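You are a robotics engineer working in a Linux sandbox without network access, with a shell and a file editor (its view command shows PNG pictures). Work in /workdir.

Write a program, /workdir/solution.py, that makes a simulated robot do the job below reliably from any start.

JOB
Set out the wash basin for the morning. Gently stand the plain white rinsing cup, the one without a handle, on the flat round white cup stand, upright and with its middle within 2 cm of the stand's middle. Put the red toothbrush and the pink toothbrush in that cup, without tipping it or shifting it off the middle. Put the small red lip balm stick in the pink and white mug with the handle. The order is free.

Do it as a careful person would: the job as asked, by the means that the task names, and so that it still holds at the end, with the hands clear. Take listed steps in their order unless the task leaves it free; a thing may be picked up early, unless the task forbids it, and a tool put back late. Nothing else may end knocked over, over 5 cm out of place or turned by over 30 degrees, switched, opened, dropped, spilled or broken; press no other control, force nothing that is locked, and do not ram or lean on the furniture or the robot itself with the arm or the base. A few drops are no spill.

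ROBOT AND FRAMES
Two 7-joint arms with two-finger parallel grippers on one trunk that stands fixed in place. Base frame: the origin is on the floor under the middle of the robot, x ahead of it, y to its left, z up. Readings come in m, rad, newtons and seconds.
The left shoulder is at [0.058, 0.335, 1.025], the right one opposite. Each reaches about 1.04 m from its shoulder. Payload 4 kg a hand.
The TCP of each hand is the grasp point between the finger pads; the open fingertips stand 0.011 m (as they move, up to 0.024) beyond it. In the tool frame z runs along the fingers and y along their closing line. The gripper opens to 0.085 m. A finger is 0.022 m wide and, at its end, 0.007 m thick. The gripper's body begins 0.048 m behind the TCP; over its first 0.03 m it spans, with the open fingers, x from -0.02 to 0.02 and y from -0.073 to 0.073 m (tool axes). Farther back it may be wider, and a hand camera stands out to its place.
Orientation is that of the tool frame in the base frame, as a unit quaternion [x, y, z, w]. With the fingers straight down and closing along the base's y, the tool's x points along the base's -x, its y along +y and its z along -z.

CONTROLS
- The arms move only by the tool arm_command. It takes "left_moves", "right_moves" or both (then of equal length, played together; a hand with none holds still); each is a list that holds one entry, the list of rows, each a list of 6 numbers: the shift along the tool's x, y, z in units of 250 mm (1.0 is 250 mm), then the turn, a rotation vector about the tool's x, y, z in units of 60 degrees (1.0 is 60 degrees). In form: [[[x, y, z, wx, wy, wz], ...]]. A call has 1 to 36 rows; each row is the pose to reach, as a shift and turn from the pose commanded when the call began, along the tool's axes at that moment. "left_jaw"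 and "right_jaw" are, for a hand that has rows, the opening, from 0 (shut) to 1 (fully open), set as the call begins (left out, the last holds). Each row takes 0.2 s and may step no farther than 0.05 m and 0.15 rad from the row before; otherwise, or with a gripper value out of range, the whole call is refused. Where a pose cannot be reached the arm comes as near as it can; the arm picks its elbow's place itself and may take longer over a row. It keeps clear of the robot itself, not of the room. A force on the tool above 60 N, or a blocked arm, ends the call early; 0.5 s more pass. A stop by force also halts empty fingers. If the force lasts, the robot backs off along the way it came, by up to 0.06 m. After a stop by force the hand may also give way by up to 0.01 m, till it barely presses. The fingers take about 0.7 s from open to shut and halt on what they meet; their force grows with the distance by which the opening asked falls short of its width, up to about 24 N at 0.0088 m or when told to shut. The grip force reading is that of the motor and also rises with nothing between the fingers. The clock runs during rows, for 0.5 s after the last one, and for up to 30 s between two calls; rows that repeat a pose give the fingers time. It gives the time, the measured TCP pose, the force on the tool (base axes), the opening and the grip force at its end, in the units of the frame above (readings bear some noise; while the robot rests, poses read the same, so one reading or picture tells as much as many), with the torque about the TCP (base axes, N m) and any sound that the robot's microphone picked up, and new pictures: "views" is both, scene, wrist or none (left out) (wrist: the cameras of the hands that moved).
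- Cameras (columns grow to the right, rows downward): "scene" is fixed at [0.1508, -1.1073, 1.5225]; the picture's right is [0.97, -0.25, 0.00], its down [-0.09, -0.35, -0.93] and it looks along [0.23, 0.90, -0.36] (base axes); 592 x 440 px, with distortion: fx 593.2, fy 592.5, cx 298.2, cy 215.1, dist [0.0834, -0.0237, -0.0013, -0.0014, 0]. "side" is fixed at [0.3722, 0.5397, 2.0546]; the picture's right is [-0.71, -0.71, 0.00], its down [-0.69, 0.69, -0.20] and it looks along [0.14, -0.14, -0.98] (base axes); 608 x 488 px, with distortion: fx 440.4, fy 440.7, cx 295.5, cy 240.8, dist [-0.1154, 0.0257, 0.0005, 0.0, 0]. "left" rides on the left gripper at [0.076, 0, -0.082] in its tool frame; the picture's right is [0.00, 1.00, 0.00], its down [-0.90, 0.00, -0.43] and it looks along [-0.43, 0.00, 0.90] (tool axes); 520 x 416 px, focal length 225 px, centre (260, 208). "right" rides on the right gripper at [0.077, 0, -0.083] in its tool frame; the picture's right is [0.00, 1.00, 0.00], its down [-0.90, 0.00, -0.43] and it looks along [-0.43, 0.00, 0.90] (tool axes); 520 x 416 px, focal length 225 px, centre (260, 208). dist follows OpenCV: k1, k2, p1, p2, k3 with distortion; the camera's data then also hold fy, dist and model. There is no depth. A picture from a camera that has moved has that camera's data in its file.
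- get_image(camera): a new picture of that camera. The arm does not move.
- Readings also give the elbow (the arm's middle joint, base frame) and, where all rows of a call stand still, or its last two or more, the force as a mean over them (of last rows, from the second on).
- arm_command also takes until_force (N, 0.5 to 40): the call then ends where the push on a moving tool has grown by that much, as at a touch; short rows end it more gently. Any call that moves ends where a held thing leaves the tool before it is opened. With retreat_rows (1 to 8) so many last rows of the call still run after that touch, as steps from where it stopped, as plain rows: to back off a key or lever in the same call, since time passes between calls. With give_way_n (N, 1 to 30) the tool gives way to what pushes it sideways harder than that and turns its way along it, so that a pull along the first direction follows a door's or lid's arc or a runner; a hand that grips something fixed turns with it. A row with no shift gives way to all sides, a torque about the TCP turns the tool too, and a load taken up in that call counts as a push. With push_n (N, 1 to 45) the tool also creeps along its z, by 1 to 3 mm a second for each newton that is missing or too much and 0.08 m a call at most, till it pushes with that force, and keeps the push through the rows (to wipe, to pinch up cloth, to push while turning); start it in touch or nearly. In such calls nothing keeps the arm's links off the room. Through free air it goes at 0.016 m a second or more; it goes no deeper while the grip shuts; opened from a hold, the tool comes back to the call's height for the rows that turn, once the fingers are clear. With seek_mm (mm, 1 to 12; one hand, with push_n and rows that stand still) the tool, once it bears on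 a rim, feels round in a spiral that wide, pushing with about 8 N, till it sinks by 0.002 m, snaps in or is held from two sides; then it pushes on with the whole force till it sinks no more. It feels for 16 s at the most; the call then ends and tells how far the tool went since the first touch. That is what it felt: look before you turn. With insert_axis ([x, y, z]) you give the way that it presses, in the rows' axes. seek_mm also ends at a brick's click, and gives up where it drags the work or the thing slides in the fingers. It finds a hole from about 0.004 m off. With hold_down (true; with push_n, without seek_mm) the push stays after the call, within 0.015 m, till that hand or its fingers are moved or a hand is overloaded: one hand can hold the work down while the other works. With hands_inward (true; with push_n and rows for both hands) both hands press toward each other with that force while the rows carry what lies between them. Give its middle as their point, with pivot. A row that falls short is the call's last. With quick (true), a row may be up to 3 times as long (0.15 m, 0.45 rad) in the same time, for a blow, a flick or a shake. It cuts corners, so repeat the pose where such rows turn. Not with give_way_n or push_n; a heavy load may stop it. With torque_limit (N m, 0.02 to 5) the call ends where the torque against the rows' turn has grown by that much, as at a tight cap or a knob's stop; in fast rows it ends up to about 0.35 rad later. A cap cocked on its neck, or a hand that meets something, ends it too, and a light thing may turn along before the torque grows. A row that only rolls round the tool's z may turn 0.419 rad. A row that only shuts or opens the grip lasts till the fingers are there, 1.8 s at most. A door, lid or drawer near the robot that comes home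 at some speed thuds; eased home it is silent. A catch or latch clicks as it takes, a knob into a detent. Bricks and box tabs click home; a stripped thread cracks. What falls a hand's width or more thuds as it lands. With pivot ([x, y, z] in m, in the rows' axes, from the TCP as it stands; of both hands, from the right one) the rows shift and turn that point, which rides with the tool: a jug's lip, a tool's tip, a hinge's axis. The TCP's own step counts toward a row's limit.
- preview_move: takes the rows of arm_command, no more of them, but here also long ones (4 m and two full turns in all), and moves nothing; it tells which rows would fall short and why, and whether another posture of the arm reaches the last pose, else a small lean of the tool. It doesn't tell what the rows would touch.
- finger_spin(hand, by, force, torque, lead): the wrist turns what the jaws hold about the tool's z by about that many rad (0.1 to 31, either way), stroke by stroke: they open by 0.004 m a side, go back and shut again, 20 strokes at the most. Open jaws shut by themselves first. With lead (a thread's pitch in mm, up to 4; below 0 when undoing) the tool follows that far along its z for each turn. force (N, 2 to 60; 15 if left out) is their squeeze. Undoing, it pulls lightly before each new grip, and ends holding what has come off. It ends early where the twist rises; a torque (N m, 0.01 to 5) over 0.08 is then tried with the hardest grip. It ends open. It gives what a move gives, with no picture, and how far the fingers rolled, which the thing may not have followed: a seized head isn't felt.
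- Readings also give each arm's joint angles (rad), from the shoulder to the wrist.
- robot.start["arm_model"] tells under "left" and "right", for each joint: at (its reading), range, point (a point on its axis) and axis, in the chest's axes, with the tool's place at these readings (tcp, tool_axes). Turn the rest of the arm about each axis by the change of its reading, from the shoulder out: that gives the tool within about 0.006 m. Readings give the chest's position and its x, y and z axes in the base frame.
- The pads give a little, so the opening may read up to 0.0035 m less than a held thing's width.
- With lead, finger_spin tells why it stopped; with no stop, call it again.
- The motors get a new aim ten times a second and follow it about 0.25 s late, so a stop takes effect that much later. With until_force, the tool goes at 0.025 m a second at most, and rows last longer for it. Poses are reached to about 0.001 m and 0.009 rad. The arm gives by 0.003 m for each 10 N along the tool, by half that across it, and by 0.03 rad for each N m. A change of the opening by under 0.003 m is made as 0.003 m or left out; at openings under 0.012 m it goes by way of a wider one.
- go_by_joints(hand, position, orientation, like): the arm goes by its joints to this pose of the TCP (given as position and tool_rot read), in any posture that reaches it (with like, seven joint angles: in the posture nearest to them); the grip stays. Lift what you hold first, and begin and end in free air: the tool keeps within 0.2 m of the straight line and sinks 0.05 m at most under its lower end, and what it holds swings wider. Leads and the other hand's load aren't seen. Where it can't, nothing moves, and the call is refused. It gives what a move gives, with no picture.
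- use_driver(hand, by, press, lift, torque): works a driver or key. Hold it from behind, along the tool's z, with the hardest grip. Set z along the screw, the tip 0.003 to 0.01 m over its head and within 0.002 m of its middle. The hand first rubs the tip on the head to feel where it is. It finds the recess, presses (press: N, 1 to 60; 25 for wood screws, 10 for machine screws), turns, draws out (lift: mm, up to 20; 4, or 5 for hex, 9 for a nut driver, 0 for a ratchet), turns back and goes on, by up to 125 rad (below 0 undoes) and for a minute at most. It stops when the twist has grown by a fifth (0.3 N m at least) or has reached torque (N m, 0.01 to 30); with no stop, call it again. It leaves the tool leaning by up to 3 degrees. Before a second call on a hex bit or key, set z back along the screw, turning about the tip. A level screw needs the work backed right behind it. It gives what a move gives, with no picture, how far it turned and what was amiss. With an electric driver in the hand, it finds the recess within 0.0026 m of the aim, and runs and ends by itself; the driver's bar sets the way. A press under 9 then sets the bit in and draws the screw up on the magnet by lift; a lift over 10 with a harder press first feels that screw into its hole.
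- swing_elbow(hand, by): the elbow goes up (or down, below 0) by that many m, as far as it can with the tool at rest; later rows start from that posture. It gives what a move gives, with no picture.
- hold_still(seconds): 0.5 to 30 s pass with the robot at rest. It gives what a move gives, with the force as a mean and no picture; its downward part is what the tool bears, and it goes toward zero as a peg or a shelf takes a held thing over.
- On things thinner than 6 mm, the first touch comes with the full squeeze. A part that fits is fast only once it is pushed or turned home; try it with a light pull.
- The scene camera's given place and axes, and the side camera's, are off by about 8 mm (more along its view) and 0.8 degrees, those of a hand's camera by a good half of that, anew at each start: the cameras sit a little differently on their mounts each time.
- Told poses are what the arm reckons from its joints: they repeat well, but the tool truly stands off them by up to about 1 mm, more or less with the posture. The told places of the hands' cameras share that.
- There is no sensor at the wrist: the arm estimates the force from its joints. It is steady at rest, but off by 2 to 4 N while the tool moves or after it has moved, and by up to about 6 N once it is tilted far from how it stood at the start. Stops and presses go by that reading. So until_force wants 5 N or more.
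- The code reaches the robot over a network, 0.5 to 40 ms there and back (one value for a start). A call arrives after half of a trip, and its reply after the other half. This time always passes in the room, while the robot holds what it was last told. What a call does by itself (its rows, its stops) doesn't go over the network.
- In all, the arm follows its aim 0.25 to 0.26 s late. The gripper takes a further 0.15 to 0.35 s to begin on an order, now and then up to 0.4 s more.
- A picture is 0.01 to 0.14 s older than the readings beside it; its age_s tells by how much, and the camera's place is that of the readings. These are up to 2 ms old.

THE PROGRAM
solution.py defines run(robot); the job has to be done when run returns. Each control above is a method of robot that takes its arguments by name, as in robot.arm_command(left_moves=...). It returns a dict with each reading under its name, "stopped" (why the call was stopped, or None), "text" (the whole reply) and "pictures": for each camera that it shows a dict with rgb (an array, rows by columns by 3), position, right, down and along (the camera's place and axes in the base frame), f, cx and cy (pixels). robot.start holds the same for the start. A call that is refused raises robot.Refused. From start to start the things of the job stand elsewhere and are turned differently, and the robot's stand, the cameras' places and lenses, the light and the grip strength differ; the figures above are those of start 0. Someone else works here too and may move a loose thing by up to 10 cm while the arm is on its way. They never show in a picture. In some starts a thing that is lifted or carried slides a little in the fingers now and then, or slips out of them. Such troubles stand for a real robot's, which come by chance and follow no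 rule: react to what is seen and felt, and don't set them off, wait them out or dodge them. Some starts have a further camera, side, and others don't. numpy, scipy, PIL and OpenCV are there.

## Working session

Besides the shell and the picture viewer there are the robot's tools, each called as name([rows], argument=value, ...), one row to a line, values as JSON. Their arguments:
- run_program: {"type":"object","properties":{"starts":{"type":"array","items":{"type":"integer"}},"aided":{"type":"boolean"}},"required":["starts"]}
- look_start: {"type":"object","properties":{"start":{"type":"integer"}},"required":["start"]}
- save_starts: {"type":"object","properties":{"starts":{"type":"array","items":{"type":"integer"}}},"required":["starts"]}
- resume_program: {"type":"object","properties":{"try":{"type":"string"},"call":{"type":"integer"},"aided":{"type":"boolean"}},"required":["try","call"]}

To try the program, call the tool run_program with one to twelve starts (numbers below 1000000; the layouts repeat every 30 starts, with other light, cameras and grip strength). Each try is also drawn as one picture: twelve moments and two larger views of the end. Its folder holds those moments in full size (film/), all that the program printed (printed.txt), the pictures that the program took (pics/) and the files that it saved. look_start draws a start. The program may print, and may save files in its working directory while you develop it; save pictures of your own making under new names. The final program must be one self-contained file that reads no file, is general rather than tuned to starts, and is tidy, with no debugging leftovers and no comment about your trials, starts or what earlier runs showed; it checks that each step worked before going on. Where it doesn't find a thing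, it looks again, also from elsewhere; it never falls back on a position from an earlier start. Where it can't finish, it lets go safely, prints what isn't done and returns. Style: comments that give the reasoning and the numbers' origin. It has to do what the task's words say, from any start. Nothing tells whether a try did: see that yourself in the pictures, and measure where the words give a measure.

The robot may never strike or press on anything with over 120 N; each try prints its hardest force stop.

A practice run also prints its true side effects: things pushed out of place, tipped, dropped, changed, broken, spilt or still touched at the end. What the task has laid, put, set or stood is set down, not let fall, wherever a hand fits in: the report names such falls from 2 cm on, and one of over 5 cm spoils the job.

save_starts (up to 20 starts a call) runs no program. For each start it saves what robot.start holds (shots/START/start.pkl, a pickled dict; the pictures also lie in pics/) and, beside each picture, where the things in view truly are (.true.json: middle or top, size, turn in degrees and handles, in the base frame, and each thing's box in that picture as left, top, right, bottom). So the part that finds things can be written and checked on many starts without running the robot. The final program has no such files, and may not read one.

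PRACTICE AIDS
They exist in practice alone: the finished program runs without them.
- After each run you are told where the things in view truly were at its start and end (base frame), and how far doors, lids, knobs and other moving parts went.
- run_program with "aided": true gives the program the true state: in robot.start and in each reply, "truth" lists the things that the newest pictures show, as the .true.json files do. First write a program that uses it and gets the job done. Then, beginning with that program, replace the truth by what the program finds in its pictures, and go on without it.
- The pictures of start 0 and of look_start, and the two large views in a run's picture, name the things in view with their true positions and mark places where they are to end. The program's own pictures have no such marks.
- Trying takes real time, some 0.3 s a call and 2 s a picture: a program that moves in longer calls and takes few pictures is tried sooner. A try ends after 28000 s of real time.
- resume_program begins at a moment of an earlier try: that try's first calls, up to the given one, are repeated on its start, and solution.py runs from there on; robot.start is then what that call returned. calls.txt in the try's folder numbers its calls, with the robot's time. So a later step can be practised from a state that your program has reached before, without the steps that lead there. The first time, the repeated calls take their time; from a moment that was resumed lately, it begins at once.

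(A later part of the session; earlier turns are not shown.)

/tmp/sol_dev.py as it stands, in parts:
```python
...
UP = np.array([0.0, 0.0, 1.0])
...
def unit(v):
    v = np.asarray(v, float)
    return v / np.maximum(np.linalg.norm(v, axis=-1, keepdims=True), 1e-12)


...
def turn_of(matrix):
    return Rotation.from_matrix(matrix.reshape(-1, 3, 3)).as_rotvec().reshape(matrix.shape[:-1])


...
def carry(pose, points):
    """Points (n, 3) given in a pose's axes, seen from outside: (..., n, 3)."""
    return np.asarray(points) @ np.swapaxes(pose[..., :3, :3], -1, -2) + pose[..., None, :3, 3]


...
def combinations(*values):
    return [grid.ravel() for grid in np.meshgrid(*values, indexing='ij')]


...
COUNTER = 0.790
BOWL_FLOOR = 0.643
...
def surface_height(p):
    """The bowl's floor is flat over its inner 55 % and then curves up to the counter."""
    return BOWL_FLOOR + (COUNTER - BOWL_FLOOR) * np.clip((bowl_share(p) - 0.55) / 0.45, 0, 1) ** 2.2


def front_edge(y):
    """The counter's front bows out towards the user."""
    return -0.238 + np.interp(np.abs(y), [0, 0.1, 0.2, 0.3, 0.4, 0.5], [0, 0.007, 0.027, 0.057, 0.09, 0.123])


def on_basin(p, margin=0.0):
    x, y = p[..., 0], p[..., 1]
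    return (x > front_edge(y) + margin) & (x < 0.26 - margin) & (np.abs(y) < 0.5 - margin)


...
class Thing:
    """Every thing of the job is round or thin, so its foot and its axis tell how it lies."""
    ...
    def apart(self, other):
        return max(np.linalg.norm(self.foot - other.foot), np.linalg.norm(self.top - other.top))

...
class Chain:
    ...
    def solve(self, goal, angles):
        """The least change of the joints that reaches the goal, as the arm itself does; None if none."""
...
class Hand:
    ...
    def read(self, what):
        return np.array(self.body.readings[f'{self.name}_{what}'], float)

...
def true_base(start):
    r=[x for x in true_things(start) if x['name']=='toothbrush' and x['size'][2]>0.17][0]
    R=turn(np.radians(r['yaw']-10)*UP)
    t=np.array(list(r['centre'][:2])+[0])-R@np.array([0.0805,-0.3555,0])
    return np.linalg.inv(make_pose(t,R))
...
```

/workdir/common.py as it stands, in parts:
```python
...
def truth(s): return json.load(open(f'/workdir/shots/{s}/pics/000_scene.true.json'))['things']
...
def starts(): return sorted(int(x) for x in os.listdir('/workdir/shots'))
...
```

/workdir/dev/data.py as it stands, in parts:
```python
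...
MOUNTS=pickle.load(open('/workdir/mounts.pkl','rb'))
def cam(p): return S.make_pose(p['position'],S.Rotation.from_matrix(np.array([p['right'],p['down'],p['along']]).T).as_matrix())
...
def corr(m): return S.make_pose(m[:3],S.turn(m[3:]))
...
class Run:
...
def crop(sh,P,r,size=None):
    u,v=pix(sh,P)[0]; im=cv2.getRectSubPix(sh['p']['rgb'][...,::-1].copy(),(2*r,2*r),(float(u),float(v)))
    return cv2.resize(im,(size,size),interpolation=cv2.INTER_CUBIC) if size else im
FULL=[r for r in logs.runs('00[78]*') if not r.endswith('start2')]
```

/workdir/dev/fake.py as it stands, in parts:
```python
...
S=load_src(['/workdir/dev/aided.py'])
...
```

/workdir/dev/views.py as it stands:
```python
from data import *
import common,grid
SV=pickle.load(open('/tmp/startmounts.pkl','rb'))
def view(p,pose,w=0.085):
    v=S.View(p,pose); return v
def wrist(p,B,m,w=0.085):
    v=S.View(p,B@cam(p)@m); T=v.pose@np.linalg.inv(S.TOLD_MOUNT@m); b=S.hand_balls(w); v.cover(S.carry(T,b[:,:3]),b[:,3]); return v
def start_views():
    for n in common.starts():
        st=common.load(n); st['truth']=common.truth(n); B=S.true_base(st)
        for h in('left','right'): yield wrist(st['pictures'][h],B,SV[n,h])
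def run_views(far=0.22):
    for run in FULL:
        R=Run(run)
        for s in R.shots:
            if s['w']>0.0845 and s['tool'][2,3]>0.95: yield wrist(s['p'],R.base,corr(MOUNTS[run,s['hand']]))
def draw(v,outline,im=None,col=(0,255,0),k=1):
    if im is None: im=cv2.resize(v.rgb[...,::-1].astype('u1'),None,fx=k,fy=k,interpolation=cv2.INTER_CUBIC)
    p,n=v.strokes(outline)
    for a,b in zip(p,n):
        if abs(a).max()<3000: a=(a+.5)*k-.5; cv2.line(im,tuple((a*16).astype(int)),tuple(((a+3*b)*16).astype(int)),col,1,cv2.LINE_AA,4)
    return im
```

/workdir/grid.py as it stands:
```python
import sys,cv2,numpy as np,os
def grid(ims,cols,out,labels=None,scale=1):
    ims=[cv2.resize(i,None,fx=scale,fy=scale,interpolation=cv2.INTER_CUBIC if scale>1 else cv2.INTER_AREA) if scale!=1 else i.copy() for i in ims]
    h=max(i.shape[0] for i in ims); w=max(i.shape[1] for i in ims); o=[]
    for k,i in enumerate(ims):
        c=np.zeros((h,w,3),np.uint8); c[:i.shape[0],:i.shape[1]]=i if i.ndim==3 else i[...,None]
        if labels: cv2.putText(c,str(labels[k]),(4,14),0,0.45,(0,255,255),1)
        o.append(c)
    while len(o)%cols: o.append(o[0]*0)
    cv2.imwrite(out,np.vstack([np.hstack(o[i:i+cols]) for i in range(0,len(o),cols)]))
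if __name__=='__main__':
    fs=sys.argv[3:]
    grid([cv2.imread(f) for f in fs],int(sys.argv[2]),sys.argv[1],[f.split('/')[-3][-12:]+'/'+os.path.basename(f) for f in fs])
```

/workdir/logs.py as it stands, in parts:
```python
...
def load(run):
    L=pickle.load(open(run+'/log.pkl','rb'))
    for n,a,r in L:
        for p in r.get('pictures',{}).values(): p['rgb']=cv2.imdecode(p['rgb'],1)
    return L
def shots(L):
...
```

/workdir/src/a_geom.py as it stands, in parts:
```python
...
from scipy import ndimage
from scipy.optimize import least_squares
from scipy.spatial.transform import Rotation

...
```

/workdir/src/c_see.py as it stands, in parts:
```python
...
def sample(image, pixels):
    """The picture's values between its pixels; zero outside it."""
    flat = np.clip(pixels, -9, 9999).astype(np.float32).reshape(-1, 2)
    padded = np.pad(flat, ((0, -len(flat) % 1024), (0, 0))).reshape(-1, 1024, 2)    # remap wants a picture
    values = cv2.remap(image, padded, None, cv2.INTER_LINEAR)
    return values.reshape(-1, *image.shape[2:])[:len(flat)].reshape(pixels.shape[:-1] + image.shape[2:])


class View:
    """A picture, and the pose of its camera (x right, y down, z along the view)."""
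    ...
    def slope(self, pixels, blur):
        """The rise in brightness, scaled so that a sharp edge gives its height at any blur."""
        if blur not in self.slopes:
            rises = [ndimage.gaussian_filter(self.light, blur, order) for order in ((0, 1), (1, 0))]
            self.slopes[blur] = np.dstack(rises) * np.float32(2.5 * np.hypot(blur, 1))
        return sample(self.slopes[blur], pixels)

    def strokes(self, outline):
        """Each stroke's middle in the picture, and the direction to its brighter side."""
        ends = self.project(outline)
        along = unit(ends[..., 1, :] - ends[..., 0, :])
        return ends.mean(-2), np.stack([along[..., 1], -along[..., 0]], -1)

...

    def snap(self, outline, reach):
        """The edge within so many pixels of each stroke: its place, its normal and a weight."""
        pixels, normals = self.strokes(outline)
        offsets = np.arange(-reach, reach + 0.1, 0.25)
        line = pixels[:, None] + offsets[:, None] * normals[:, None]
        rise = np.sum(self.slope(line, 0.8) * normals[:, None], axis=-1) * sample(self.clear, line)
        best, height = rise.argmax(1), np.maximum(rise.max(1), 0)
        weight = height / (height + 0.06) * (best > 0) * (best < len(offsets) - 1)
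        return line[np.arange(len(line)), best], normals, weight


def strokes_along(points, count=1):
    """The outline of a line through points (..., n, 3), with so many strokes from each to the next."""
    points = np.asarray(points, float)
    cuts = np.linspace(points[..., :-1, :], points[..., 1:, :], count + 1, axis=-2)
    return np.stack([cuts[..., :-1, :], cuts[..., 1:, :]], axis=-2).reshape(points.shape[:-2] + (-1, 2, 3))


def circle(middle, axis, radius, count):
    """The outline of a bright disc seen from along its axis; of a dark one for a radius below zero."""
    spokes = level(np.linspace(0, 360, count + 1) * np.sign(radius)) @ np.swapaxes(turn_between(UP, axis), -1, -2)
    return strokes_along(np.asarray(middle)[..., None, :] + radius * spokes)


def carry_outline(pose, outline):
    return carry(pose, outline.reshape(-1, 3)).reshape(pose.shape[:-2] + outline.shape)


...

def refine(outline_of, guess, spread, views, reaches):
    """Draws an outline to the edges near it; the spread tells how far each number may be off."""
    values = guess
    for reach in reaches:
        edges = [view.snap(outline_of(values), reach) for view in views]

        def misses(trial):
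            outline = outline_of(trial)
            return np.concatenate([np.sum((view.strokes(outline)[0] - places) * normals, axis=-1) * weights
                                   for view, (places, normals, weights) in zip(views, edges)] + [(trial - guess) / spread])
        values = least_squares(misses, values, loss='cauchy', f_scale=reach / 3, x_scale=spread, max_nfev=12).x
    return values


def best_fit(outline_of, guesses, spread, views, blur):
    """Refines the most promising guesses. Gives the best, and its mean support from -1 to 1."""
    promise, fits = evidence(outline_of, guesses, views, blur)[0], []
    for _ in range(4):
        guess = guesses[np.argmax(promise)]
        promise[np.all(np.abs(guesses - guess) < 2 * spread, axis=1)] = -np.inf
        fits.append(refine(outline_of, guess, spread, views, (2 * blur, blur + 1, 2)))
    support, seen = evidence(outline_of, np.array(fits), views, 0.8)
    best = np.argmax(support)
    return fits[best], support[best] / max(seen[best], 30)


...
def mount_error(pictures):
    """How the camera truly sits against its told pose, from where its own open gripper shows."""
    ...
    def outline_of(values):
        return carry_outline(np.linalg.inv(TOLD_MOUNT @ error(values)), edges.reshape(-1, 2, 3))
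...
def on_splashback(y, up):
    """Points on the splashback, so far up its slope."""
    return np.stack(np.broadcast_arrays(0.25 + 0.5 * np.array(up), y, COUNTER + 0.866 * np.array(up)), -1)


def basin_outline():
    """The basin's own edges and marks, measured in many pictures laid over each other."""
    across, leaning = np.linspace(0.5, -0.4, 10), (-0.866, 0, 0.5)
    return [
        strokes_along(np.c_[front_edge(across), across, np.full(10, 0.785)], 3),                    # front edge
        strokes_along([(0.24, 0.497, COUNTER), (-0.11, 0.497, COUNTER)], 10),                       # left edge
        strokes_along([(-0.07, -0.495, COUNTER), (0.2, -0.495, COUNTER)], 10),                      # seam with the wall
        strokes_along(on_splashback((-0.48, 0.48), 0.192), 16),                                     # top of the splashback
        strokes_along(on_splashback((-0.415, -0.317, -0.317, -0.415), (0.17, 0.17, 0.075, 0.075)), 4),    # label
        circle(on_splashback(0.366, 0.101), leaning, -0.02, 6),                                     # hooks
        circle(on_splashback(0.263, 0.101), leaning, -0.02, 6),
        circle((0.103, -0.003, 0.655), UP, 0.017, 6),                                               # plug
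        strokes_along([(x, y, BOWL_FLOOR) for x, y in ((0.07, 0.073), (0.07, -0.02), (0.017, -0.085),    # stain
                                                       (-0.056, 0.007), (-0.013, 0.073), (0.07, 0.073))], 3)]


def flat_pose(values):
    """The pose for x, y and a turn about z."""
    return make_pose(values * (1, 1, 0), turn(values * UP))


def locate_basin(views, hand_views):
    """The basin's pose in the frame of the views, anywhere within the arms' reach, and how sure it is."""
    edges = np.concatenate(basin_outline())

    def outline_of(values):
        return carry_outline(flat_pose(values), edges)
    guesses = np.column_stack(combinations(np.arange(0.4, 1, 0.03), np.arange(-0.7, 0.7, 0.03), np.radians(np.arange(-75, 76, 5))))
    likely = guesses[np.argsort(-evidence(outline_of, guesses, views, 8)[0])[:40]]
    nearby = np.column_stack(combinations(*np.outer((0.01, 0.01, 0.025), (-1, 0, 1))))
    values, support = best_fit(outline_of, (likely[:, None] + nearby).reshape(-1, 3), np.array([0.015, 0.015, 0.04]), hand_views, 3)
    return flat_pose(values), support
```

View /workdir/v/a.png

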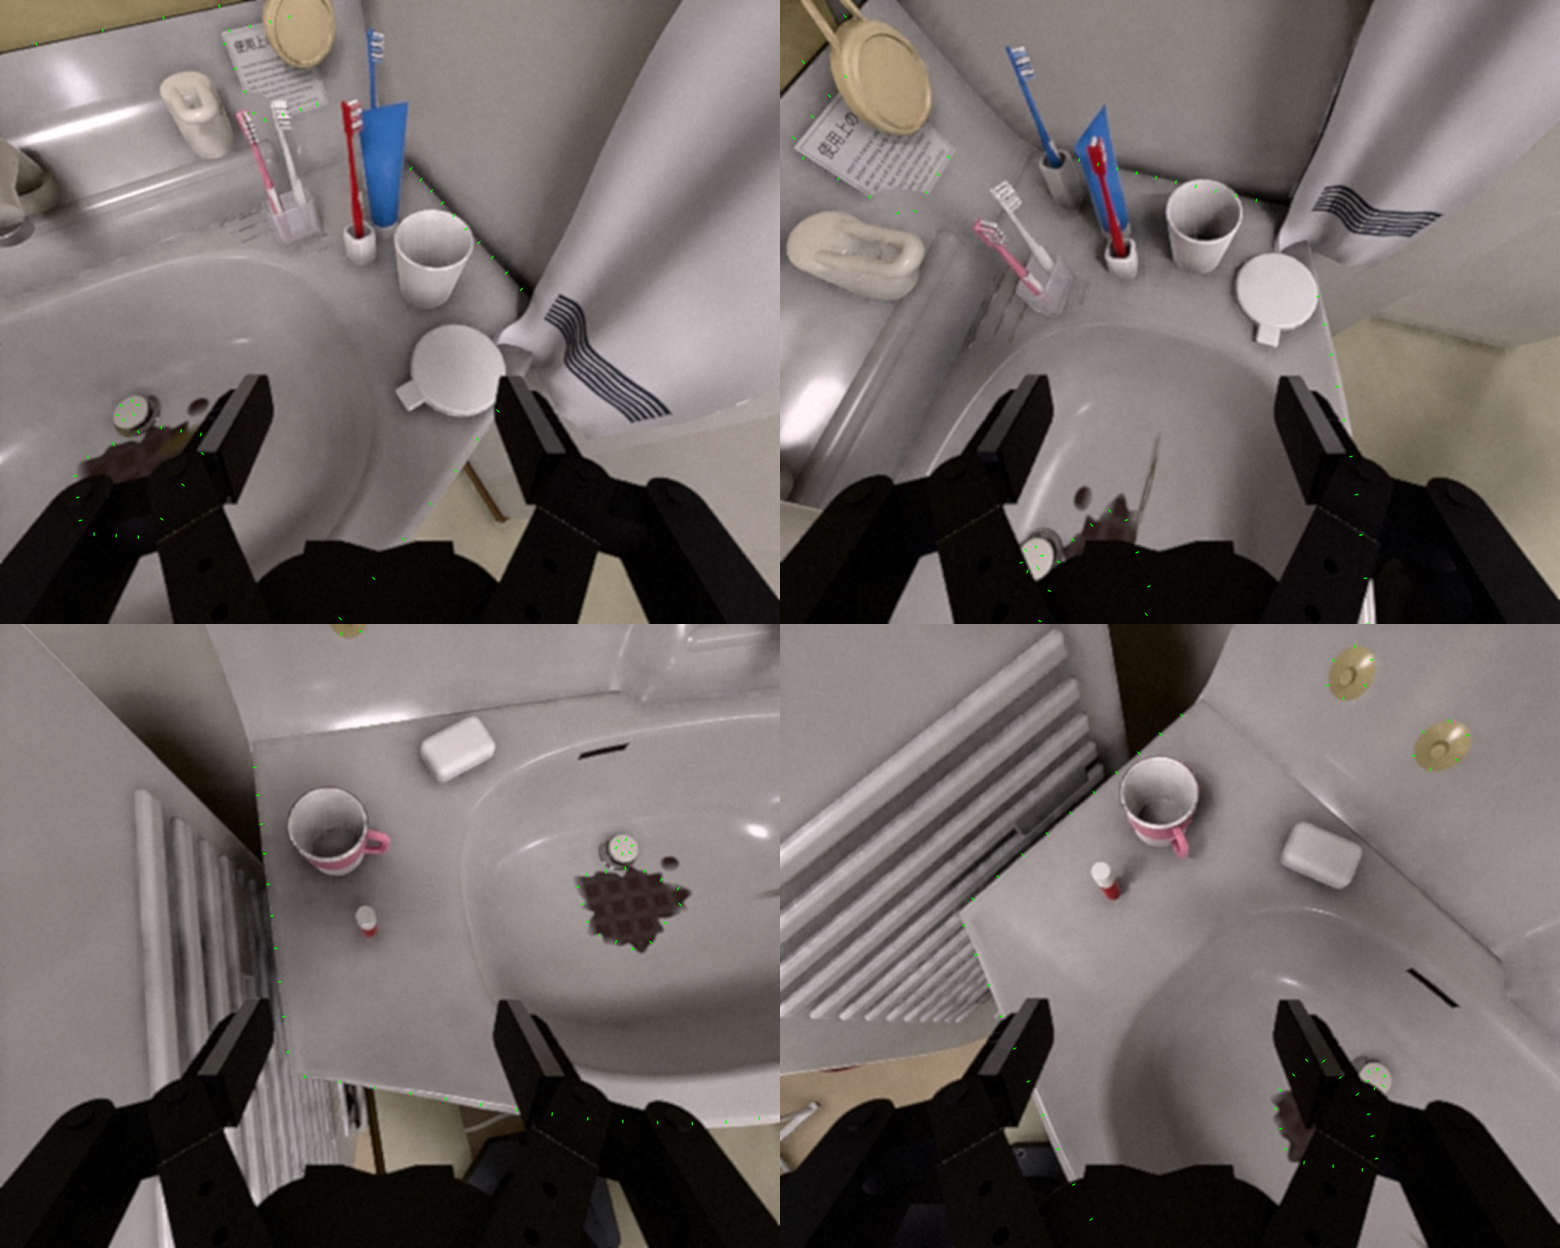

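```bash
cd /workdir && python3 - <<'E'
s=open('src/c_see.py').read()
a=s.index('def basin_outline'); b=s.index('def flat_pose')
s=s[:a]+'''def basin_outline():
    """The basin's own edges and marks, measured in many pictures laid over each other."""
    across, leaning = np.linspace(0.5, -0.4, 10), (-0.866, 0, 0.5)
    stain = [(0.07, 0.07), (0.07, -0.023), (0.016, -0.088), (-0.057, 0.004), (-0.014, 0.07), (0.07, 0.07)]
    return np.concatenate([
        strokes_along(np.c_[front_edge(across) - 0.001, across + 0.001, np.full(10, 0.787)], 3),
        strokes_along([(0.24, 0.499, COUNTER), (-0.11, 0.499, COUNTER)], 10),               # left edge
        strokes_along([(-0.07, -0.489, 0.793), (0.2, -0.489, 0.793)], 10),                  # seam with the wall
        strokes_along(on_splashback((-0.48, 0.48), 0.189), 16),                             # top of the splashback
        strokes_along(on_splashback((-0.37, -0.317, -0.317), (0.169, 0.169, 0.1)), 4),      # label
        circle((0.292, 0.365, 0.884), leaning, -0.02, 6),                                   # hooks
        circle((0.292, 0.263, 0.884), leaning, -0.02, 6),
        circle((0.104, -0.004, 0.657), UP, 0.0195, 6),                                      # plug
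        strokes_along(np.c_[stain, np.full(6, BOWL_FLOOR)], 3)])


'''+s[b:]
s=s.replace("edges = np.concatenate(basin_outline())","edges = basin_outline()")
open('src/c_see.py','w').write(s)
E
cat > dev/t_reg.py <<'E'
import sys,time; sys.path.insert(0,'/workdir/dev')
from views import *
I=np.eye(4)
def err(P,B): E=B@P; return np.r_[(S.carry(E,[(0.08,-0.36,0.85),(0.08,0.4,0.85)])-[(0.08,-0.36,0.85),(0.08,0.4,0.85)])[:,:2].ravel()*1000].round(1)
def test(name,st,B,extra=None):
    t=time.process_time(); M={h:S.mount_error([st['pictures'][h]]) for h in('left','right')}
    hv=[wrist(st['pictures'][h],I,M[h]) for h in M]; ov=[S.View(p,cam(p)) for k,p in st['pictures'].items() if k not in M]
    P,sup=S.locate_basin(hv+ov*(sys.argv[1]=='1'),hv); o=[name,err(P,B),round(sup,2),round(time.process_time()-t,1)]
    if extra:
        V=hv+[wrist(s['p'],I,M[s['hand']]) for s in extra]; e=S.basin_outline()
        x=S.refine(lambda v:S.carry_outline(P@S.flat_pose(v),e),np.zeros(3),np.array([.01,.01,.02]),V,(6,3,2)); o.append(err(P@S.flat_pose(x),B))
    print(*o)
for n in common.starts()[::int(sys.argv[2])]:
    st=common.load(n); st['truth']=common.truth(n); test(n,st,S.true_base(st))
for run in FULL:
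    R=Run(run); test(R.name[-7:],R.start,R.base,R.shots[:3])
E
time python3 dev/t_reg.py 0 1
```

```text
0 [3.3 0.8 2.7 0.8] 0.64 4.3
1 [-3.4 -2.3 -4.1 -2.3] 0.55 3.1
2 [ 1.9  4.4 -4.3  4.4] 0.57 2.9
3 [-0.4 -1.9 -2.9 -1.9] 0.63 3.0
4 [-2.9  5.3 -2.5  5.3] 0.59 3.3
5 [-4.   0.3  0.4  0.3] 0.54 3.1
6 [ 1.2  1.4 -0.9  1.4] 0.52 3.2
7 [-5.4 -3.9 -2.2 -4. ] 0.56 3.4
8 [ 2.2 -3.5 -0.1 -3.5] 0.56 3.0
9 [ 1.1 -2.2  1.6 -2.2] 0.47 3.2
10 [-4.4 -0.2 -2.7 -0.2] 0.64 3.2
11 [-1.6 -2.  -2.8 -2. ] 0.56 3.0
12 [-4.3 -2.5  2.7 -2.5] 0.58 3.1
13 [ 0.1 -0.3  0.2 -0.3] 0.55 3.3
14 [-2.   2.5 -1.3  2.5] 0.46 4.0
15 [11.8 -2.1 -3.3 -2.2] 0.54 3.9
16 [1.7 0.6 1.  0.6] 0.54 3.6
17 [-0.4  4.7  3.8  4.7] 0.59 3.8
18 [ 0.6  2.4 -2.2  2.4] 0.65 3.2
19 [ 1.5  3.4 -3.2  3.4] 0.5 3.4
20 [-14.9   0.  -21.4  -0. ] 0.47 4.2
21 [-0.5 -2.9 -4.3 -3. ] 0.42 4.3
22 [ 1.1 -0.4 -2.2 -0.4] 0.56 4.0
23 [-6.2 -5.6 -2.3 -5.6] 0.53 4.7
24 [ 3.2  3.4 -0.7  3.4] 0.59 4.7
25 [-5.   0.5  0.7  0.5] 0.64 4.7
26 [-2.8 -0.2  0.7 -0.2] 0.54 4.7
27 [-2.3  0.4  0.2  0.4] 0.47 4.6
28 [-2.   3.3 -2.   3.3] 0.53 4.3
29 [ 2.9 -3.3 -3.3 -3.3] 0.53 4.2
30 [ 0.7 -0.2 -2.8 -0.2] 0.63 3.0
31 [-2.8 -0.9 -2.2 -0.9] 0.68 3.0
60 [-0.3 -0.9 -2.1 -0.9] 0.64 3.4
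start10 [-4.4 -0.2 -2.7 -0.2] 0.64 2.9 [ 2.9 -0.5 -4.7 -0.5]
_start3 [-0.4 -1.9 -2.9 -1.9] 0.63 4.2 [ 1.5 -1.2 -4.3 -1.2]
_start4 [-3.3  5.4 -2.4  5.4] 0.58 2.9 [ 3.6 -4.2 -8.9 -4.3]
start32 [ 3.  -0.1 -4.1 -0.1] 0.58 2.9 [ 1.3  0.6 -3.6  0.6]
start36 [-7.3 -1.5 -4.9 -1.5] 0.64 2.8 [ 1.4 -2.3 -4.9 -2.4]
start37 [-2.7  1.1 -2.5  1.1] 0.56 2.8 [-1.2  0.4 -2.   0.4]
start38 [-0.9  3.1 -3.1  3.1] 0.71 2.9 [ 1.5  1.2 -2.7  1.2]
start39 [ 1.8 -0.3 -4.9 -0.4] 0.51 2.8 [ 1.2 -0.4 -3.8 -0.5]
start41 [-4.2  4.3  0.9  4.3] 0.59 2.8 [-5.8  3.2  0.8  3.2]
start44 [-3.4 -4.4 -0.8 -4.4] 0.52 2.9 [  5.4  -1.9 -10.3  -2. ]
start50 [-10.3  -0.9   4.6  -1. ] 0.48 2.8 [ 1.  -0.  -2.8 -0. ]
real	2m32.794s
user	2m26.680s
sys	0m12.661s
```

```bash
cd /workdir && cat > /tmp/a.py <<'E'
import sys; sys.path.insert(0,'/workdir/dev')
from views import *
for n in (0,4,14,11):
    th=common.truth(n); st={'truth':th}; B=S.true_base(st)
    print(n,[(x['name'][:6],x['yaw'],S.carry(B,[x['centre']])[0][:2].round(4).tolist()) for x in th if x['name'] in('toothbrush',) or 'paste' in x['name'] or 'soap' in x['name'] or 'holder' in x['name']])
print(common.truth(0)[0]); print([x['name'] for x in common.truth(0)])
E
python3 /tmp/a.py; grep -h "grasp rins" runs/008*/debug.txt;  grep -h "grasp red" runs/008*/debug.txt
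```

```text
0 [('toothb', 55.0, [0.0805, -0.3555]), ('toothb', -45.0, [0.142, -0.2855])]
4 [('toothb', 55.0, [0.0805, -0.3555]), ('toothb', -45.0, [0.142, -0.2855])]
14 [('toothb', 55.0, [0.0805, -0.3555]), ('toothb', -45.0, [0.1413, -0.2862])]
11 [('toothb', 10.0, [0.0805, -0.3555]), ('toothb', -90.0, [0.1405, -0.2855])]
{'name': 'rinsing cup', 'centre': [0.837, 0.186, 0.833], 'size': [0.074, 0.07, 0.085], 'yaw': 52.0, 'tilt': 0, 'foot_top_z': [0.79, 0.875], 'box': [408, 246, 437, 285]}
['rinsing cup', 'cup stand', 'toothbrush', 'toothbrush', 'lip balm stick', 'gargling mug', 'mirror heater switch', 'mirror light switch', 'rolled hand towel']
  grasp rinsing cup: worth 0.0063 gap 0.0068 heading -60 pitch 35 opening 0.085
  grasp rinsing cup: worth 0.0139 gap 0.0156 heading -60 pitch 45 opening 0.085
  grasp rinsing cup: worth 0.0047 gap 0.0048 heading -65 pitch 45 opening 0.085
  grasp rinsing cup: worth 0.0072 gap 0.0072 heading -60 pitch 45 opening 0.085
  grasp rinsing cup: worth 0.0072 gap 0.0073 heading -65 pitch 45 opening 0.085
  grasp rinsing cup: worth 0.0068 gap 0.0074 heading -60 pitch 45 opening 0.085
  grasp rinsing cup: worth 0.0071 gap 0.0072 heading -60 pitch 45 opening 0.085
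  grasp rinsing cup: worth 0.0060 gap 0.0067 heading -60 pitch 45 opening 0.085
  grasp red toothbrush: worth 0.0140 gap 0.0186 heading -50 pitch 28 opening 0.04
  grasp red toothbrush: worth 0.0140 gap 0.0207 heading -45 pitch 28 opening 0.04
  grasp red toothbrush: worth 0.0140 gap 0.0186 heading -50 pitch 28 opening 0.04
  grasp red toothbrush: worth 0.0140 gap 0.0186 heading -50 pitch 28 opening 0.04
  grasp red toothbrush: worth 0.0140 gap 0.0186 heading -50 pitch 28 opening 0.04
  grasp red toothbrush: worth 0.0137 gap 0.0151 heading -30 pitch 28 opening 0.04
  grasp red toothbrush: worth 0.0140 gap 0.0207 heading -45 pitch 28 opening 0.04
  grasp red toothbrush: worth 0.0136 gap 0.0151 heading -30 pitch 28 opening 0.04
```

```bash
cd /workdir && cat > /tmp/a.py <<'E'
import sys,time; sys.path.insert(0,'/workdir/dev')
from views import *
I=np.eye(4)
def err(E): return ((S.carry(E,[(0.08,-0.38,0.85)])-[(0.08,-0.38,0.85)])[0,:2]*1000).round(1).tolist()+[round(np.degrees(S.turn_of(E[:3,:3])[2]),2)]
e=S.basin_outline(); parts=np.repeat(np.arange(9),[27,10,10,16,8,6,6,6,15]); out=[]
for run in FULL:
    R=Run(run); row=[]
    M={h:S.mount_error([R.start['pictures'][h]]+[s['p'] for s in R.shots[:3] if s['hand']==h]) for h in('left','right')}
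    hv=[wrist(R.start['pictures'][h],R.base,M[h]) for h in M]; sv=[wrist(s['p'],R.base,M[s['hand']]) for s in R.shots[:3]]; sr=[wrist(s['p'],R.base,corr(MOUNTS[run,s['hand']])) for s in R.shots[:3]]
    for V,keep in((hv+sv,parts>=0),(sv,parts>=0),(sv,parts>0),(hv+sv,parts>0),(sr,parts>0)):
        x=S.refine(lambda v:S.carry_outline(S.flat_pose(v),e[keep]),np.array([.004,-.004,.005]),np.array([.01,.01,.02]),V,(6,3,2)); row+=err(S.flat_pose(x))
    out.append(row)
np.set_printoptions(precision=1); out=np.array(out); print(out); print(out.mean(0)); print(out.std(0))
E
python3 /tmp/a.py
```

```text
[[ 2.1  0.1  0.4  1.4  2.   0.2  1.4  2.6 -0.1  1.5  1.   0.  -4.9  3.5 -0.2]
 [ 1.9 -1.8  0.6  2.2 -2.7  0.5  4.1 -2.8  0.4  2.6 -2.   0.4  2.3 -0.5  0.1]
 [ 3.7 -4.5  0.8  4.  -5.2  0.6  5.4 -4.2  0.1  6.2 -3.5  0.5  6.3 -0.7  0. ]
 [ 1.8  0.4  0.4  0.6  1.   0.2 -0.   1.1  0.1  0.3  0.6  0.2  1.1  0.9  0.1]
 [ 1.6 -2.2  0.4  1.7 -1.5  0.2  3.7 -1.4  0.3  1.5 -2.1  0.3 -1.2 -2.4  0.1]
 [-0.3  0.3  0.1  0.3  0.1  0.1  1.   0.2  0.1  0.4  0.4  0.1  1.2  0.8 -0. ]
 [ 1.7  1.1  0.4  2.6  0.7  0.4  2.8  0.8  0.3  2.8  1.3  0.3  0.7  0.6  0.3]
 [ 6.6 -1.1  0.5  6.7 -1.7 -0.2 15.4 -3.   1.   1.4 -0.8  0.4  0.7  0.2  0.1]
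 [-3.8  2.9 -0.2 -3.5  2.5 -0.  -4.4  2.2  0.1 -4.2  3.  -0.3 -0.7 -0.9  0.3]
 [ 6.  -1.9  1.2  1.5  4.  -0.3  1.6  4.  -0.3  3.7 -2.   0.9  0.4  0.1  0.1]
 [ 0.9  0.1  0.3  1.1  0.   0.3  1.2  0.2  0.2  1.   0.2  0.2  3.1 -1.9  0.4]]
[ 2.  -0.6  0.4  1.7 -0.1  0.2  2.9 -0.   0.2  1.6 -0.4  0.3  0.8 -0.   0.1]
[2.7 1.9 0.3 2.4 2.5 0.2 4.6 2.4 0.3 2.4 1.8 0.3 2.6 1.5 0.2]
```

```bash
cd /workdir && cat > /tmp/a.py <<'E'
import sys; sys.path.insert(0,'/workdir/dev')
from data import *
import grid
ims=[];lab=[]
for run in FULL[1:9]:
    R=Run(run); sv=[s for s in R.shots if S.MUG in s['things'] and s['tool'][1,3]>0]
    for s in [sv[k] for k in (0,1,2,3,-6,-3,-2,-1)]:
        d=np.linalg.norm(s['cam'][:3,3]-s['things'][S.MUG][0])
        ims.append(crop(s,s['things'][S.MUG][0]+(0,0,0.01),int(15/d),195)); lab.append(R.name[-4:]+':%d'%s['i'])
grid.grid(ims,8,'v/a.png',lab)
E
python3 /tmp/a.py
```

```text
(no output)
```

View /workdir/v/a.png

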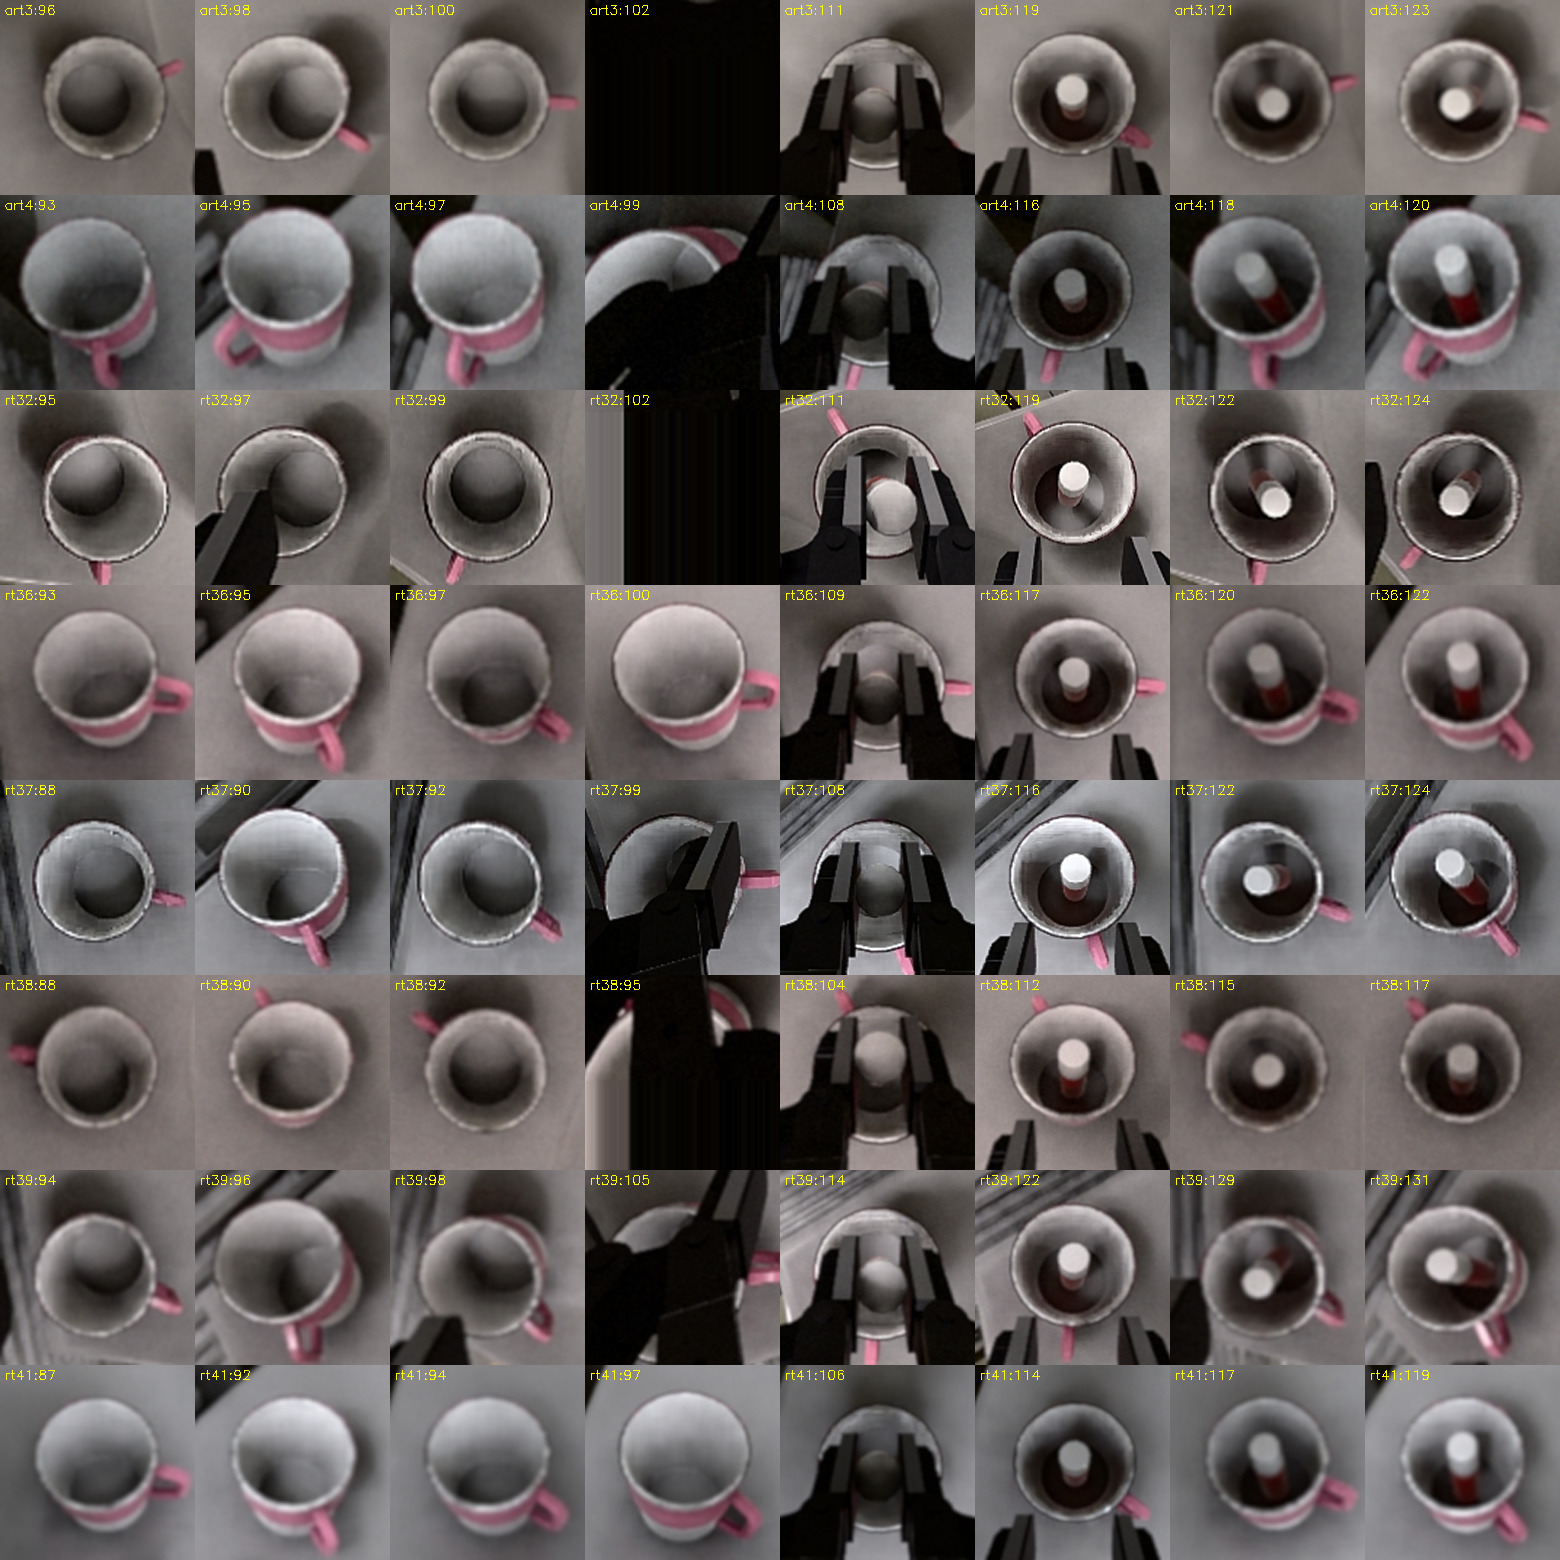

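```bash
cd /workdir && cat >> src/c_see.py <<'E'


# ---------------------------------------------------------------- finding the cup, the stand and the mug

def places_near(centre, reach, step):
    """Points on the counter or in the bowl, a step apart."""
    offsets = np.arange(-reach, reach + step / 2, step)
    places = np.column_stack(combinations(offsets, offsets, 0)) + centre
    places[:, 2] = surface_height(places)
    return places[on_basin(places) & (np.linalg.norm((places - centre)[:, :2], axis=1) <= reach)]


def rim_outline(kind, values):
    """For the middle of the top and the x and y of the axis: a bright rim, and in a vessel the shade within."""
    axis = np.concatenate([values[..., 3:], np.ones_like(values[..., :1])], -1)
    radii = (kind.top_radius, 0.0035 - kind.top_radius) if kind.floor else (kind.top_radius,)
    return np.concatenate([circle(values[..., :3], unit(axis), radius, 36) for radius in radii], axis=-3)


def find_round(kind, views, feet, loose=False):
    """The thing, standing at or near one of these places, and its support.

    One picture tells height and tilt poorly, so they are kept unless the fit is to be loose.
    """
    guesses = np.c_[feet + kind.length * UP, np.zeros((len(feet), 2))]
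    spread = np.array([0.005, 0.005, 0.005, 0.1, 0.1] if loose else [0.005, 0.005, 1e-4, 1e-3, 1e-3])
    values, support = best_fit(lambda values: rim_outline(kind, values), guesses, spread, views, 2.5)
    axis = unit([*values[3:], 1])
    return Thing(kind, values[:3] - kind.length * axis, axis), support
E
cat > dev/t_round.py <<'E'
import sys,time; sys.path.insert(0,'/workdir/dev')
from views import *
def mk(R):
    M={h:S.mount_error([R.start['pictures'][h]]+[s['p'] for s in R.shots if s['hand']==h][:3]) for h in('left','right')}
    return lambda s: wrist(s['p'],R.base,M[s['hand']],s['w'])
def show(t,c,sup): return '%5.1f %5.1f %5.1f t%2.0f s%.2f|'%(*((t.middle-c)*1000),t.tilt,sup)
for run in FULL:
    R=Run(run); V=mk(R); o=[]; t0=time.process_time()
    sv=R.shots[:3]; vs=[V(s) for s in sv]
    for k in (S.CUP,S.STAND):
        t,sup=S.find_round(k,vs,S.places_near(np.array([0.03,-0.36,0]),0.25,0.004),True); o.append(show(t,sv[-1]['things'][k][0],sup))
    sv=[s for s in R.shots if s['tool'][1,3]>0][:3]; vs=[V(s) for s in sv]
    t,sup=S.find_round(S.MUG,vs,S.places_near(np.array([0.07,0.37,0]),0.25,0.004),True); o.append(show(t,sv[-1]['things'][S.MUG][0],sup))
    for s in R.shots[3:5]:
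        c=s['things'][S.CUP][0]; t,sup=S.find_round(S.CUP,[V(s)],S.places_near(c+(0.011,0.013,0),0.12,0.004)); o.append(show(t,c,sup))
    print(R.name[-7:],*o,round(time.process_time()-t0))
E
python3 dev/t_round.py
```

```text
start10  -1.6   2.0   0.2 t 2 s0.43|  -1.7   2.5  -2.0 t 4 s0.82|  -0.2   1.5  -1.1 t 3 s0.68|  -2.2   1.8  -0.5 t 0 s0.55|  -0.9   0.4  -0.5 t 0 s0.41| 3
_start3  -1.4   0.9   3.9 t 2 s0.43|  -2.3   0.5   1.6 t 5 s0.82|  -0.3  -1.4   2.2 t 2 s0.66|  -1.3   1.0  -0.5 t 0 s0.41|  -2.3   0.2  -0.5 t 0 s0.39| 3
_start4  -2.4   0.5   5.6 t 2 s0.44|  -1.6   1.5   4.7 t 3 s0.80|  -1.3   0.0   6.2 t 2 s0.56|  -1.6   0.5  -0.5 t 0 s0.39|  -0.7  -0.5   2.2 t 0 s0.50| 3
start32  -0.2   0.2   0.5 t 2 s0.63|  -1.1   1.7  -1.4 t 4 s0.86|  -4.3  -0.2  -1.1 t 5 s0.78|  -1.0   2.9   2.8 t 0 s0.65|  -0.8   2.7   2.5 t 0 s0.48| 3
start36  -1.0  -2.1   0.8 t 3 s0.52|  -1.7   1.0   0.1 t 2 s0.81|   1.9   0.4  -1.4 t 3 s0.66|  -2.3   0.4  -0.5 t 0 s0.50|  -4.5  -0.4  -0.5 t 0 s0.12| 3
start37  -2.2   1.4   1.6 t 1 s0.56|  -2.4   1.4   0.6 t 2 s0.84|  -3.1  -1.3   1.6 t 2 s0.77|  -1.9   2.2   3.2 t 0 s0.58|  -0.7  -0.7  -0.5 t 0 s0.46| 3
start38   2.0   1.4   2.3 t 2 s0.45|   0.9   2.2   0.6 t 3 s0.80|   1.5   2.7   1.4 t 3 s0.70|   0.2   1.1  -0.5 t 0 s0.40|   2.0   0.2  -0.5 t 0 s0.42| 3
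start39   1.8  -0.1   3.4 t 3 s0.44|   3.0   2.1  -0.1 t 2 s0.80|   2.1   2.0   2.9 t 1 s0.54|  -1.7  -1.3  -0.5 t 0 s0.28|   0.1  -0.6   1.4 t 0 s0.52| 3
start41  -1.6   1.1  -0.4 t 1 s0.58|  -2.1   0.9  -1.3 t 1 s0.84|   0.4  -1.2   2.2 t 1 s0.52|  -1.8   2.3  -0.5 t 0 s0.61|  -1.5   0.9  -0.5 t 0 s0.56| 3
start44   0.8   1.9  -0.8 t 2 s0.59|  -0.8   3.1  -2.5 t 4 s0.83|  -1.0   2.1   1.3 t 3 s0.72|  -0.7   2.2  -0.5 t 0 s0.44|   0.1   0.3  -0.5 t 0 s0.34| 3
start50  -0.1  -0.3   0.6 t 1 s0.54|  -0.7   1.4  -0.3 t 3 s0.82|   1.0   0.4  -0.7 t 2 s0.46|   0.0   0.5  -0.5 t 0 s0.60|   0.2  -1.2  -0.5 t 0 s0.55| 4
```

```bash
cd /workdir && python3 - <<'E'
s=open('src/c_see.py').read()
a=s.index('    def snap('); b=s.index('def strokes_along')
s=s[:a]+'''    def snap(self, pixels, normals, reach):
        """How far along each normal the strongest edge lies, within so many pixels, and a weight for it."""
        offsets = np.arange(-reach, reach + 0.1, 0.2)
        line = pixels[:, None] + offsets[:, None] * normals[:, None]
        rise = np.sum(self.slope(line, 0.8) * normals[:, None], axis=-1) * sample(self.clear, line)
        best, height = rise.argmax(1), np.maximum(rise.max(1), 0)
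        return offsets[best], height / (height + 0.06) * (best > 0) * (best < len(offsets) - 1)


'''+s[b:]
a=s.index('def refine('); b=s.index('def best_fit')
s=s[:a]+'''def refine(outline_of, guess, spread, views, reaches):
    """Draws an outline to the edges near it; the spread tells how far each number may be off."""
    count, change = len(guess), np.zeros(len(guess))        # in units of the spread
    for reach in reaches:
        outlines, found = outline_of(guess + spread * (change + np.eye(count + 1, count, -1) / 100)), []
        for view in views:
            pixels, normals = view.strokes(outlines)
            effects = 100 * np.sum((pixels[1:] - pixels[0]) * normals[0], axis=-1)
            found.append([*effects, *view.snap(pixels[0], normals[0], reach)])
        *effects, offsets, weights = np.hstack(found)
        effects, step = np.where(weights > 0, effects, 0), np.zeros(count)
        for _ in range(6):      # least squares, with ever less weight on edges that don't agree
            trust = effects * weights ** 2 / (1 + (3 * (offsets - step @ effects) / reach) ** 2)
            step = np.linalg.solve(trust @ effects.T + np.eye(count), trust @ offsets - change)
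        change += step
    return guess + spread * change


'''+s[b:]
s=s.replace("(2 * blur, blur + 1, 2))","(2 * blur, 2 * blur, blur + 1, 2))")
a=s.index('def rim_outline')
s=s[:a]+'''def rim_outline(kind, values):
    """A bright rim, and in a vessel the shade within it.

    The values are the middle of the top, the axis's x and y, and how much blur widens the rim.
    """
    axis, wider = unit(np.concatenate([values[..., 3:5], np.ones_like(values[..., :1])], -1)), values[..., 5:, None]
    radii = (kind.top_radius, 0.003 - kind.top_radius) if kind.floor else (kind.top_radius,)
    return np.concatenate([circle(values[..., :3], axis, radius + wider, 36) for radius in radii], axis=-3)


def find_round(kind, views, feet, loose=False):
    """The thing, standing at or near one of these places, and its support.

    One picture tells height and tilt poorly, so they are kept unless the fit is to be loose.
    """
    guesses = np.c_[feet + kind.length * UP, np.zeros((len(feet), 3))]
    spread = np.array([0.005, 0.005, 0.005, 0.1, 0.1, 0.001] if loose else [0.005, 0.005, 1e-5, 1e-4, 1e-4, 0.001])
    values, support = best_fit(lambda values: rim_outline(kind, values), guesses, spread, views, 2.5)
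    axis = unit([*values[3:5], 1])
    return Thing(kind, values[:3] - kind.length * axis, axis), support
'''
s=s.replace("np.linspace(0, 360, count + 1) * np.sign(radius))","np.linspace(0, 360, count + 1) * np.sign(np.mean(radius)))")
open('src/c_see.py','w').write(s)
s=open('src/a_geom.py').read().replace("from scipy.optimize import least_squares\n",""); open('src/a_geom.py','w').write(s)
E
cat > dev/t_round.py <<'E'
import sys,time; sys.path.insert(0,'/workdir/dev')
from views import *
def mk(R):
    M={h:S.mount_error([R.start['pictures'][h]]+[s['p'] for s in R.shots if s['hand']==h][:3]) for h in('left','right')}
    return lambda s: wrist(s['p'],R.base,M[s['hand']],s['w'])
def show(t,c,sup): return '%4.1f %4.1f %4.1f t%1.0f s%.2f'%(*((t.middle-c)*1000),t.tilt,sup)
def both(k,vs,centre,reach,c,loose=False):
    P=S.places_near(centre,reach,0.004); t,sup=S.find_round(k,vs,P,loose); t2,s2=S.find_round(k,vs,P[np.linalg.norm((P-c)[:,:2],axis=1)>0.03],loose)
    return show(t,c,sup)+'/%.2f|'%(s2 if t2.apart(t)>0.01 else 0)
if __name__=='__main__':
  for run in FULL:
    R=Run(run); V=mk(R); o=[]; t0=time.process_time()
    sv=R.shots[:3]; vs=[V(s) for s in sv]
    for k in (S.CUP,S.STAND): o.append(both(k,vs,np.array([0.03,-0.36,0]),0.25,sv[-1]['things'][k][0],True))
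    sv=[s for s in R.shots if s['tool'][1,3]>0][:3]; vs=[V(s) for s in sv]
    o.append(both(S.MUG,vs,np.array([0.07,0.37,0]),0.25,sv[-1]['things'][S.MUG][0],True))
    for s in R.shots[3:5]:
        c=s['things'][S.CUP][0]; o.append(both(S.CUP,[V(s)],c+(0.011,0.013,0),0.12,c))
    print(R.name[-2:],*o,round(time.process_time()-t0))
E
python3 dev/t_round.py
```

```text
10 -1.6  2.4  0.2 t1 s0.53/0.04| -1.3  1.9 -2.7 t3 s0.78/0.27| -0.4  1.1 -2.2 t2 s0.73/0.00| -1.7  1.6 -0.5 t0 s0.57/0.06| -0.8  0.3 -0.5 t0 s0.41/0.11| 5
t3 -1.2  1.0  2.6 t1 s0.57/0.03| -2.0  0.1 -0.0 t3 s0.82/0.14| -1.1 -1.1  0.7 t3 s0.65/0.04| -0.9  0.6 -0.5 t0 s0.51/0.10| -1.1  0.1 -0.5 t0 s0.59/0.04| 5
t4 -2.2  0.3  4.7 t1 s0.54/0.08| -1.5  0.8  3.1 t2 s0.79/0.20| -1.3 -0.0  5.2 t1 s0.62/-0.01| -0.6 -1.1 -0.5 t0 s0.48/0.07| -0.3 -1.0 -0.5 t0 s0.46/0.14| 4
32 -0.2  0.4  0.4 t1 s0.65/-0.02| -0.9  1.0 -2.9 t2 s0.85/0.23| -3.6 -0.1 -1.3 t3 s0.79/0.01| -0.4  1.6 -0.5 t0 s0.62/0.21| -1.6  0.4 -0.5 t0 s0.28/0.18| 4
36 -0.9 -1.8  0.8 t2 s0.60/0.03| -1.2 -0.3 -1.4 t1 s0.82/0.20|  1.7  0.1 -1.1 t1 s0.70/0.01| -0.9 -0.4 -0.5 t0 s0.59/0.02| -2.0 -1.3 -0.5 t0 s0.36/0.11| 4
37 -2.2  1.2  1.2 t1 s0.58/0.01| -2.2  1.1 -1.1 t2 s0.81/0.15| -3.2 -1.6  1.1 t1 s0.76/0.00| -1.3  0.8 -0.5 t0 s0.53/0.10| -0.7 -0.7 -0.5 t0 s0.41/0.07| 4
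38  2.1  1.5  1.4 t1 s0.58/0.03|  1.0  1.2 -1.0 t2 s0.81/0.16|  0.9  3.0 -0.1 t1 s0.73/0.02|  1.9  0.9 -0.5 t0 s0.54/0.03|  2.2 -0.4 -0.5 t0 s0.42/0.12| 4
39 -0.3 -0.6  0.1 t1 s0.53/-0.00| -0.3  1.4 -3.0 t2 s0.80/0.19| -1.3  0.2  1.3 t1 s0.71/0.01| -0.3 -0.6 -0.5 t0 s0.45/0.13|  0.0 -0.9 -0.5 t0 s0.48/0.08| 5
41 -1.5  1.2 -0.4 t1 s0.62/0.04| -2.0 -0.2 -2.9 t0 s0.84/0.33|  0.1 -1.4 -0.1 t0 s0.65/0.05| -1.6  1.8 -0.5 t0 s0.63/0.07| -1.2  1.2 -0.5 t0 s0.52/0.07| 5
44  0.9  2.3 -1.2 t1 s0.60/0.01| -0.7  2.2 -5.0 t3 s0.84/0.25| -1.2  2.3  0.6 t2 s0.71/-0.00| -0.1  1.9 -0.5 t0 s0.53/0.32|  0.3  0.3 -0.5 t0 s0.34/0.12| 4
50 -0.2 -0.2  0.3 t1 s0.60/0.03| -0.6  0.8 -1.2 t1 s0.76/0.23|  1.0  0.3 -1.1 t1 s0.48/0.02|  0.1 -0.0 -0.5 t0 s0.63/0.12|  0.2 -1.3 -0.5 t0 s0.55/0.16| 6
```

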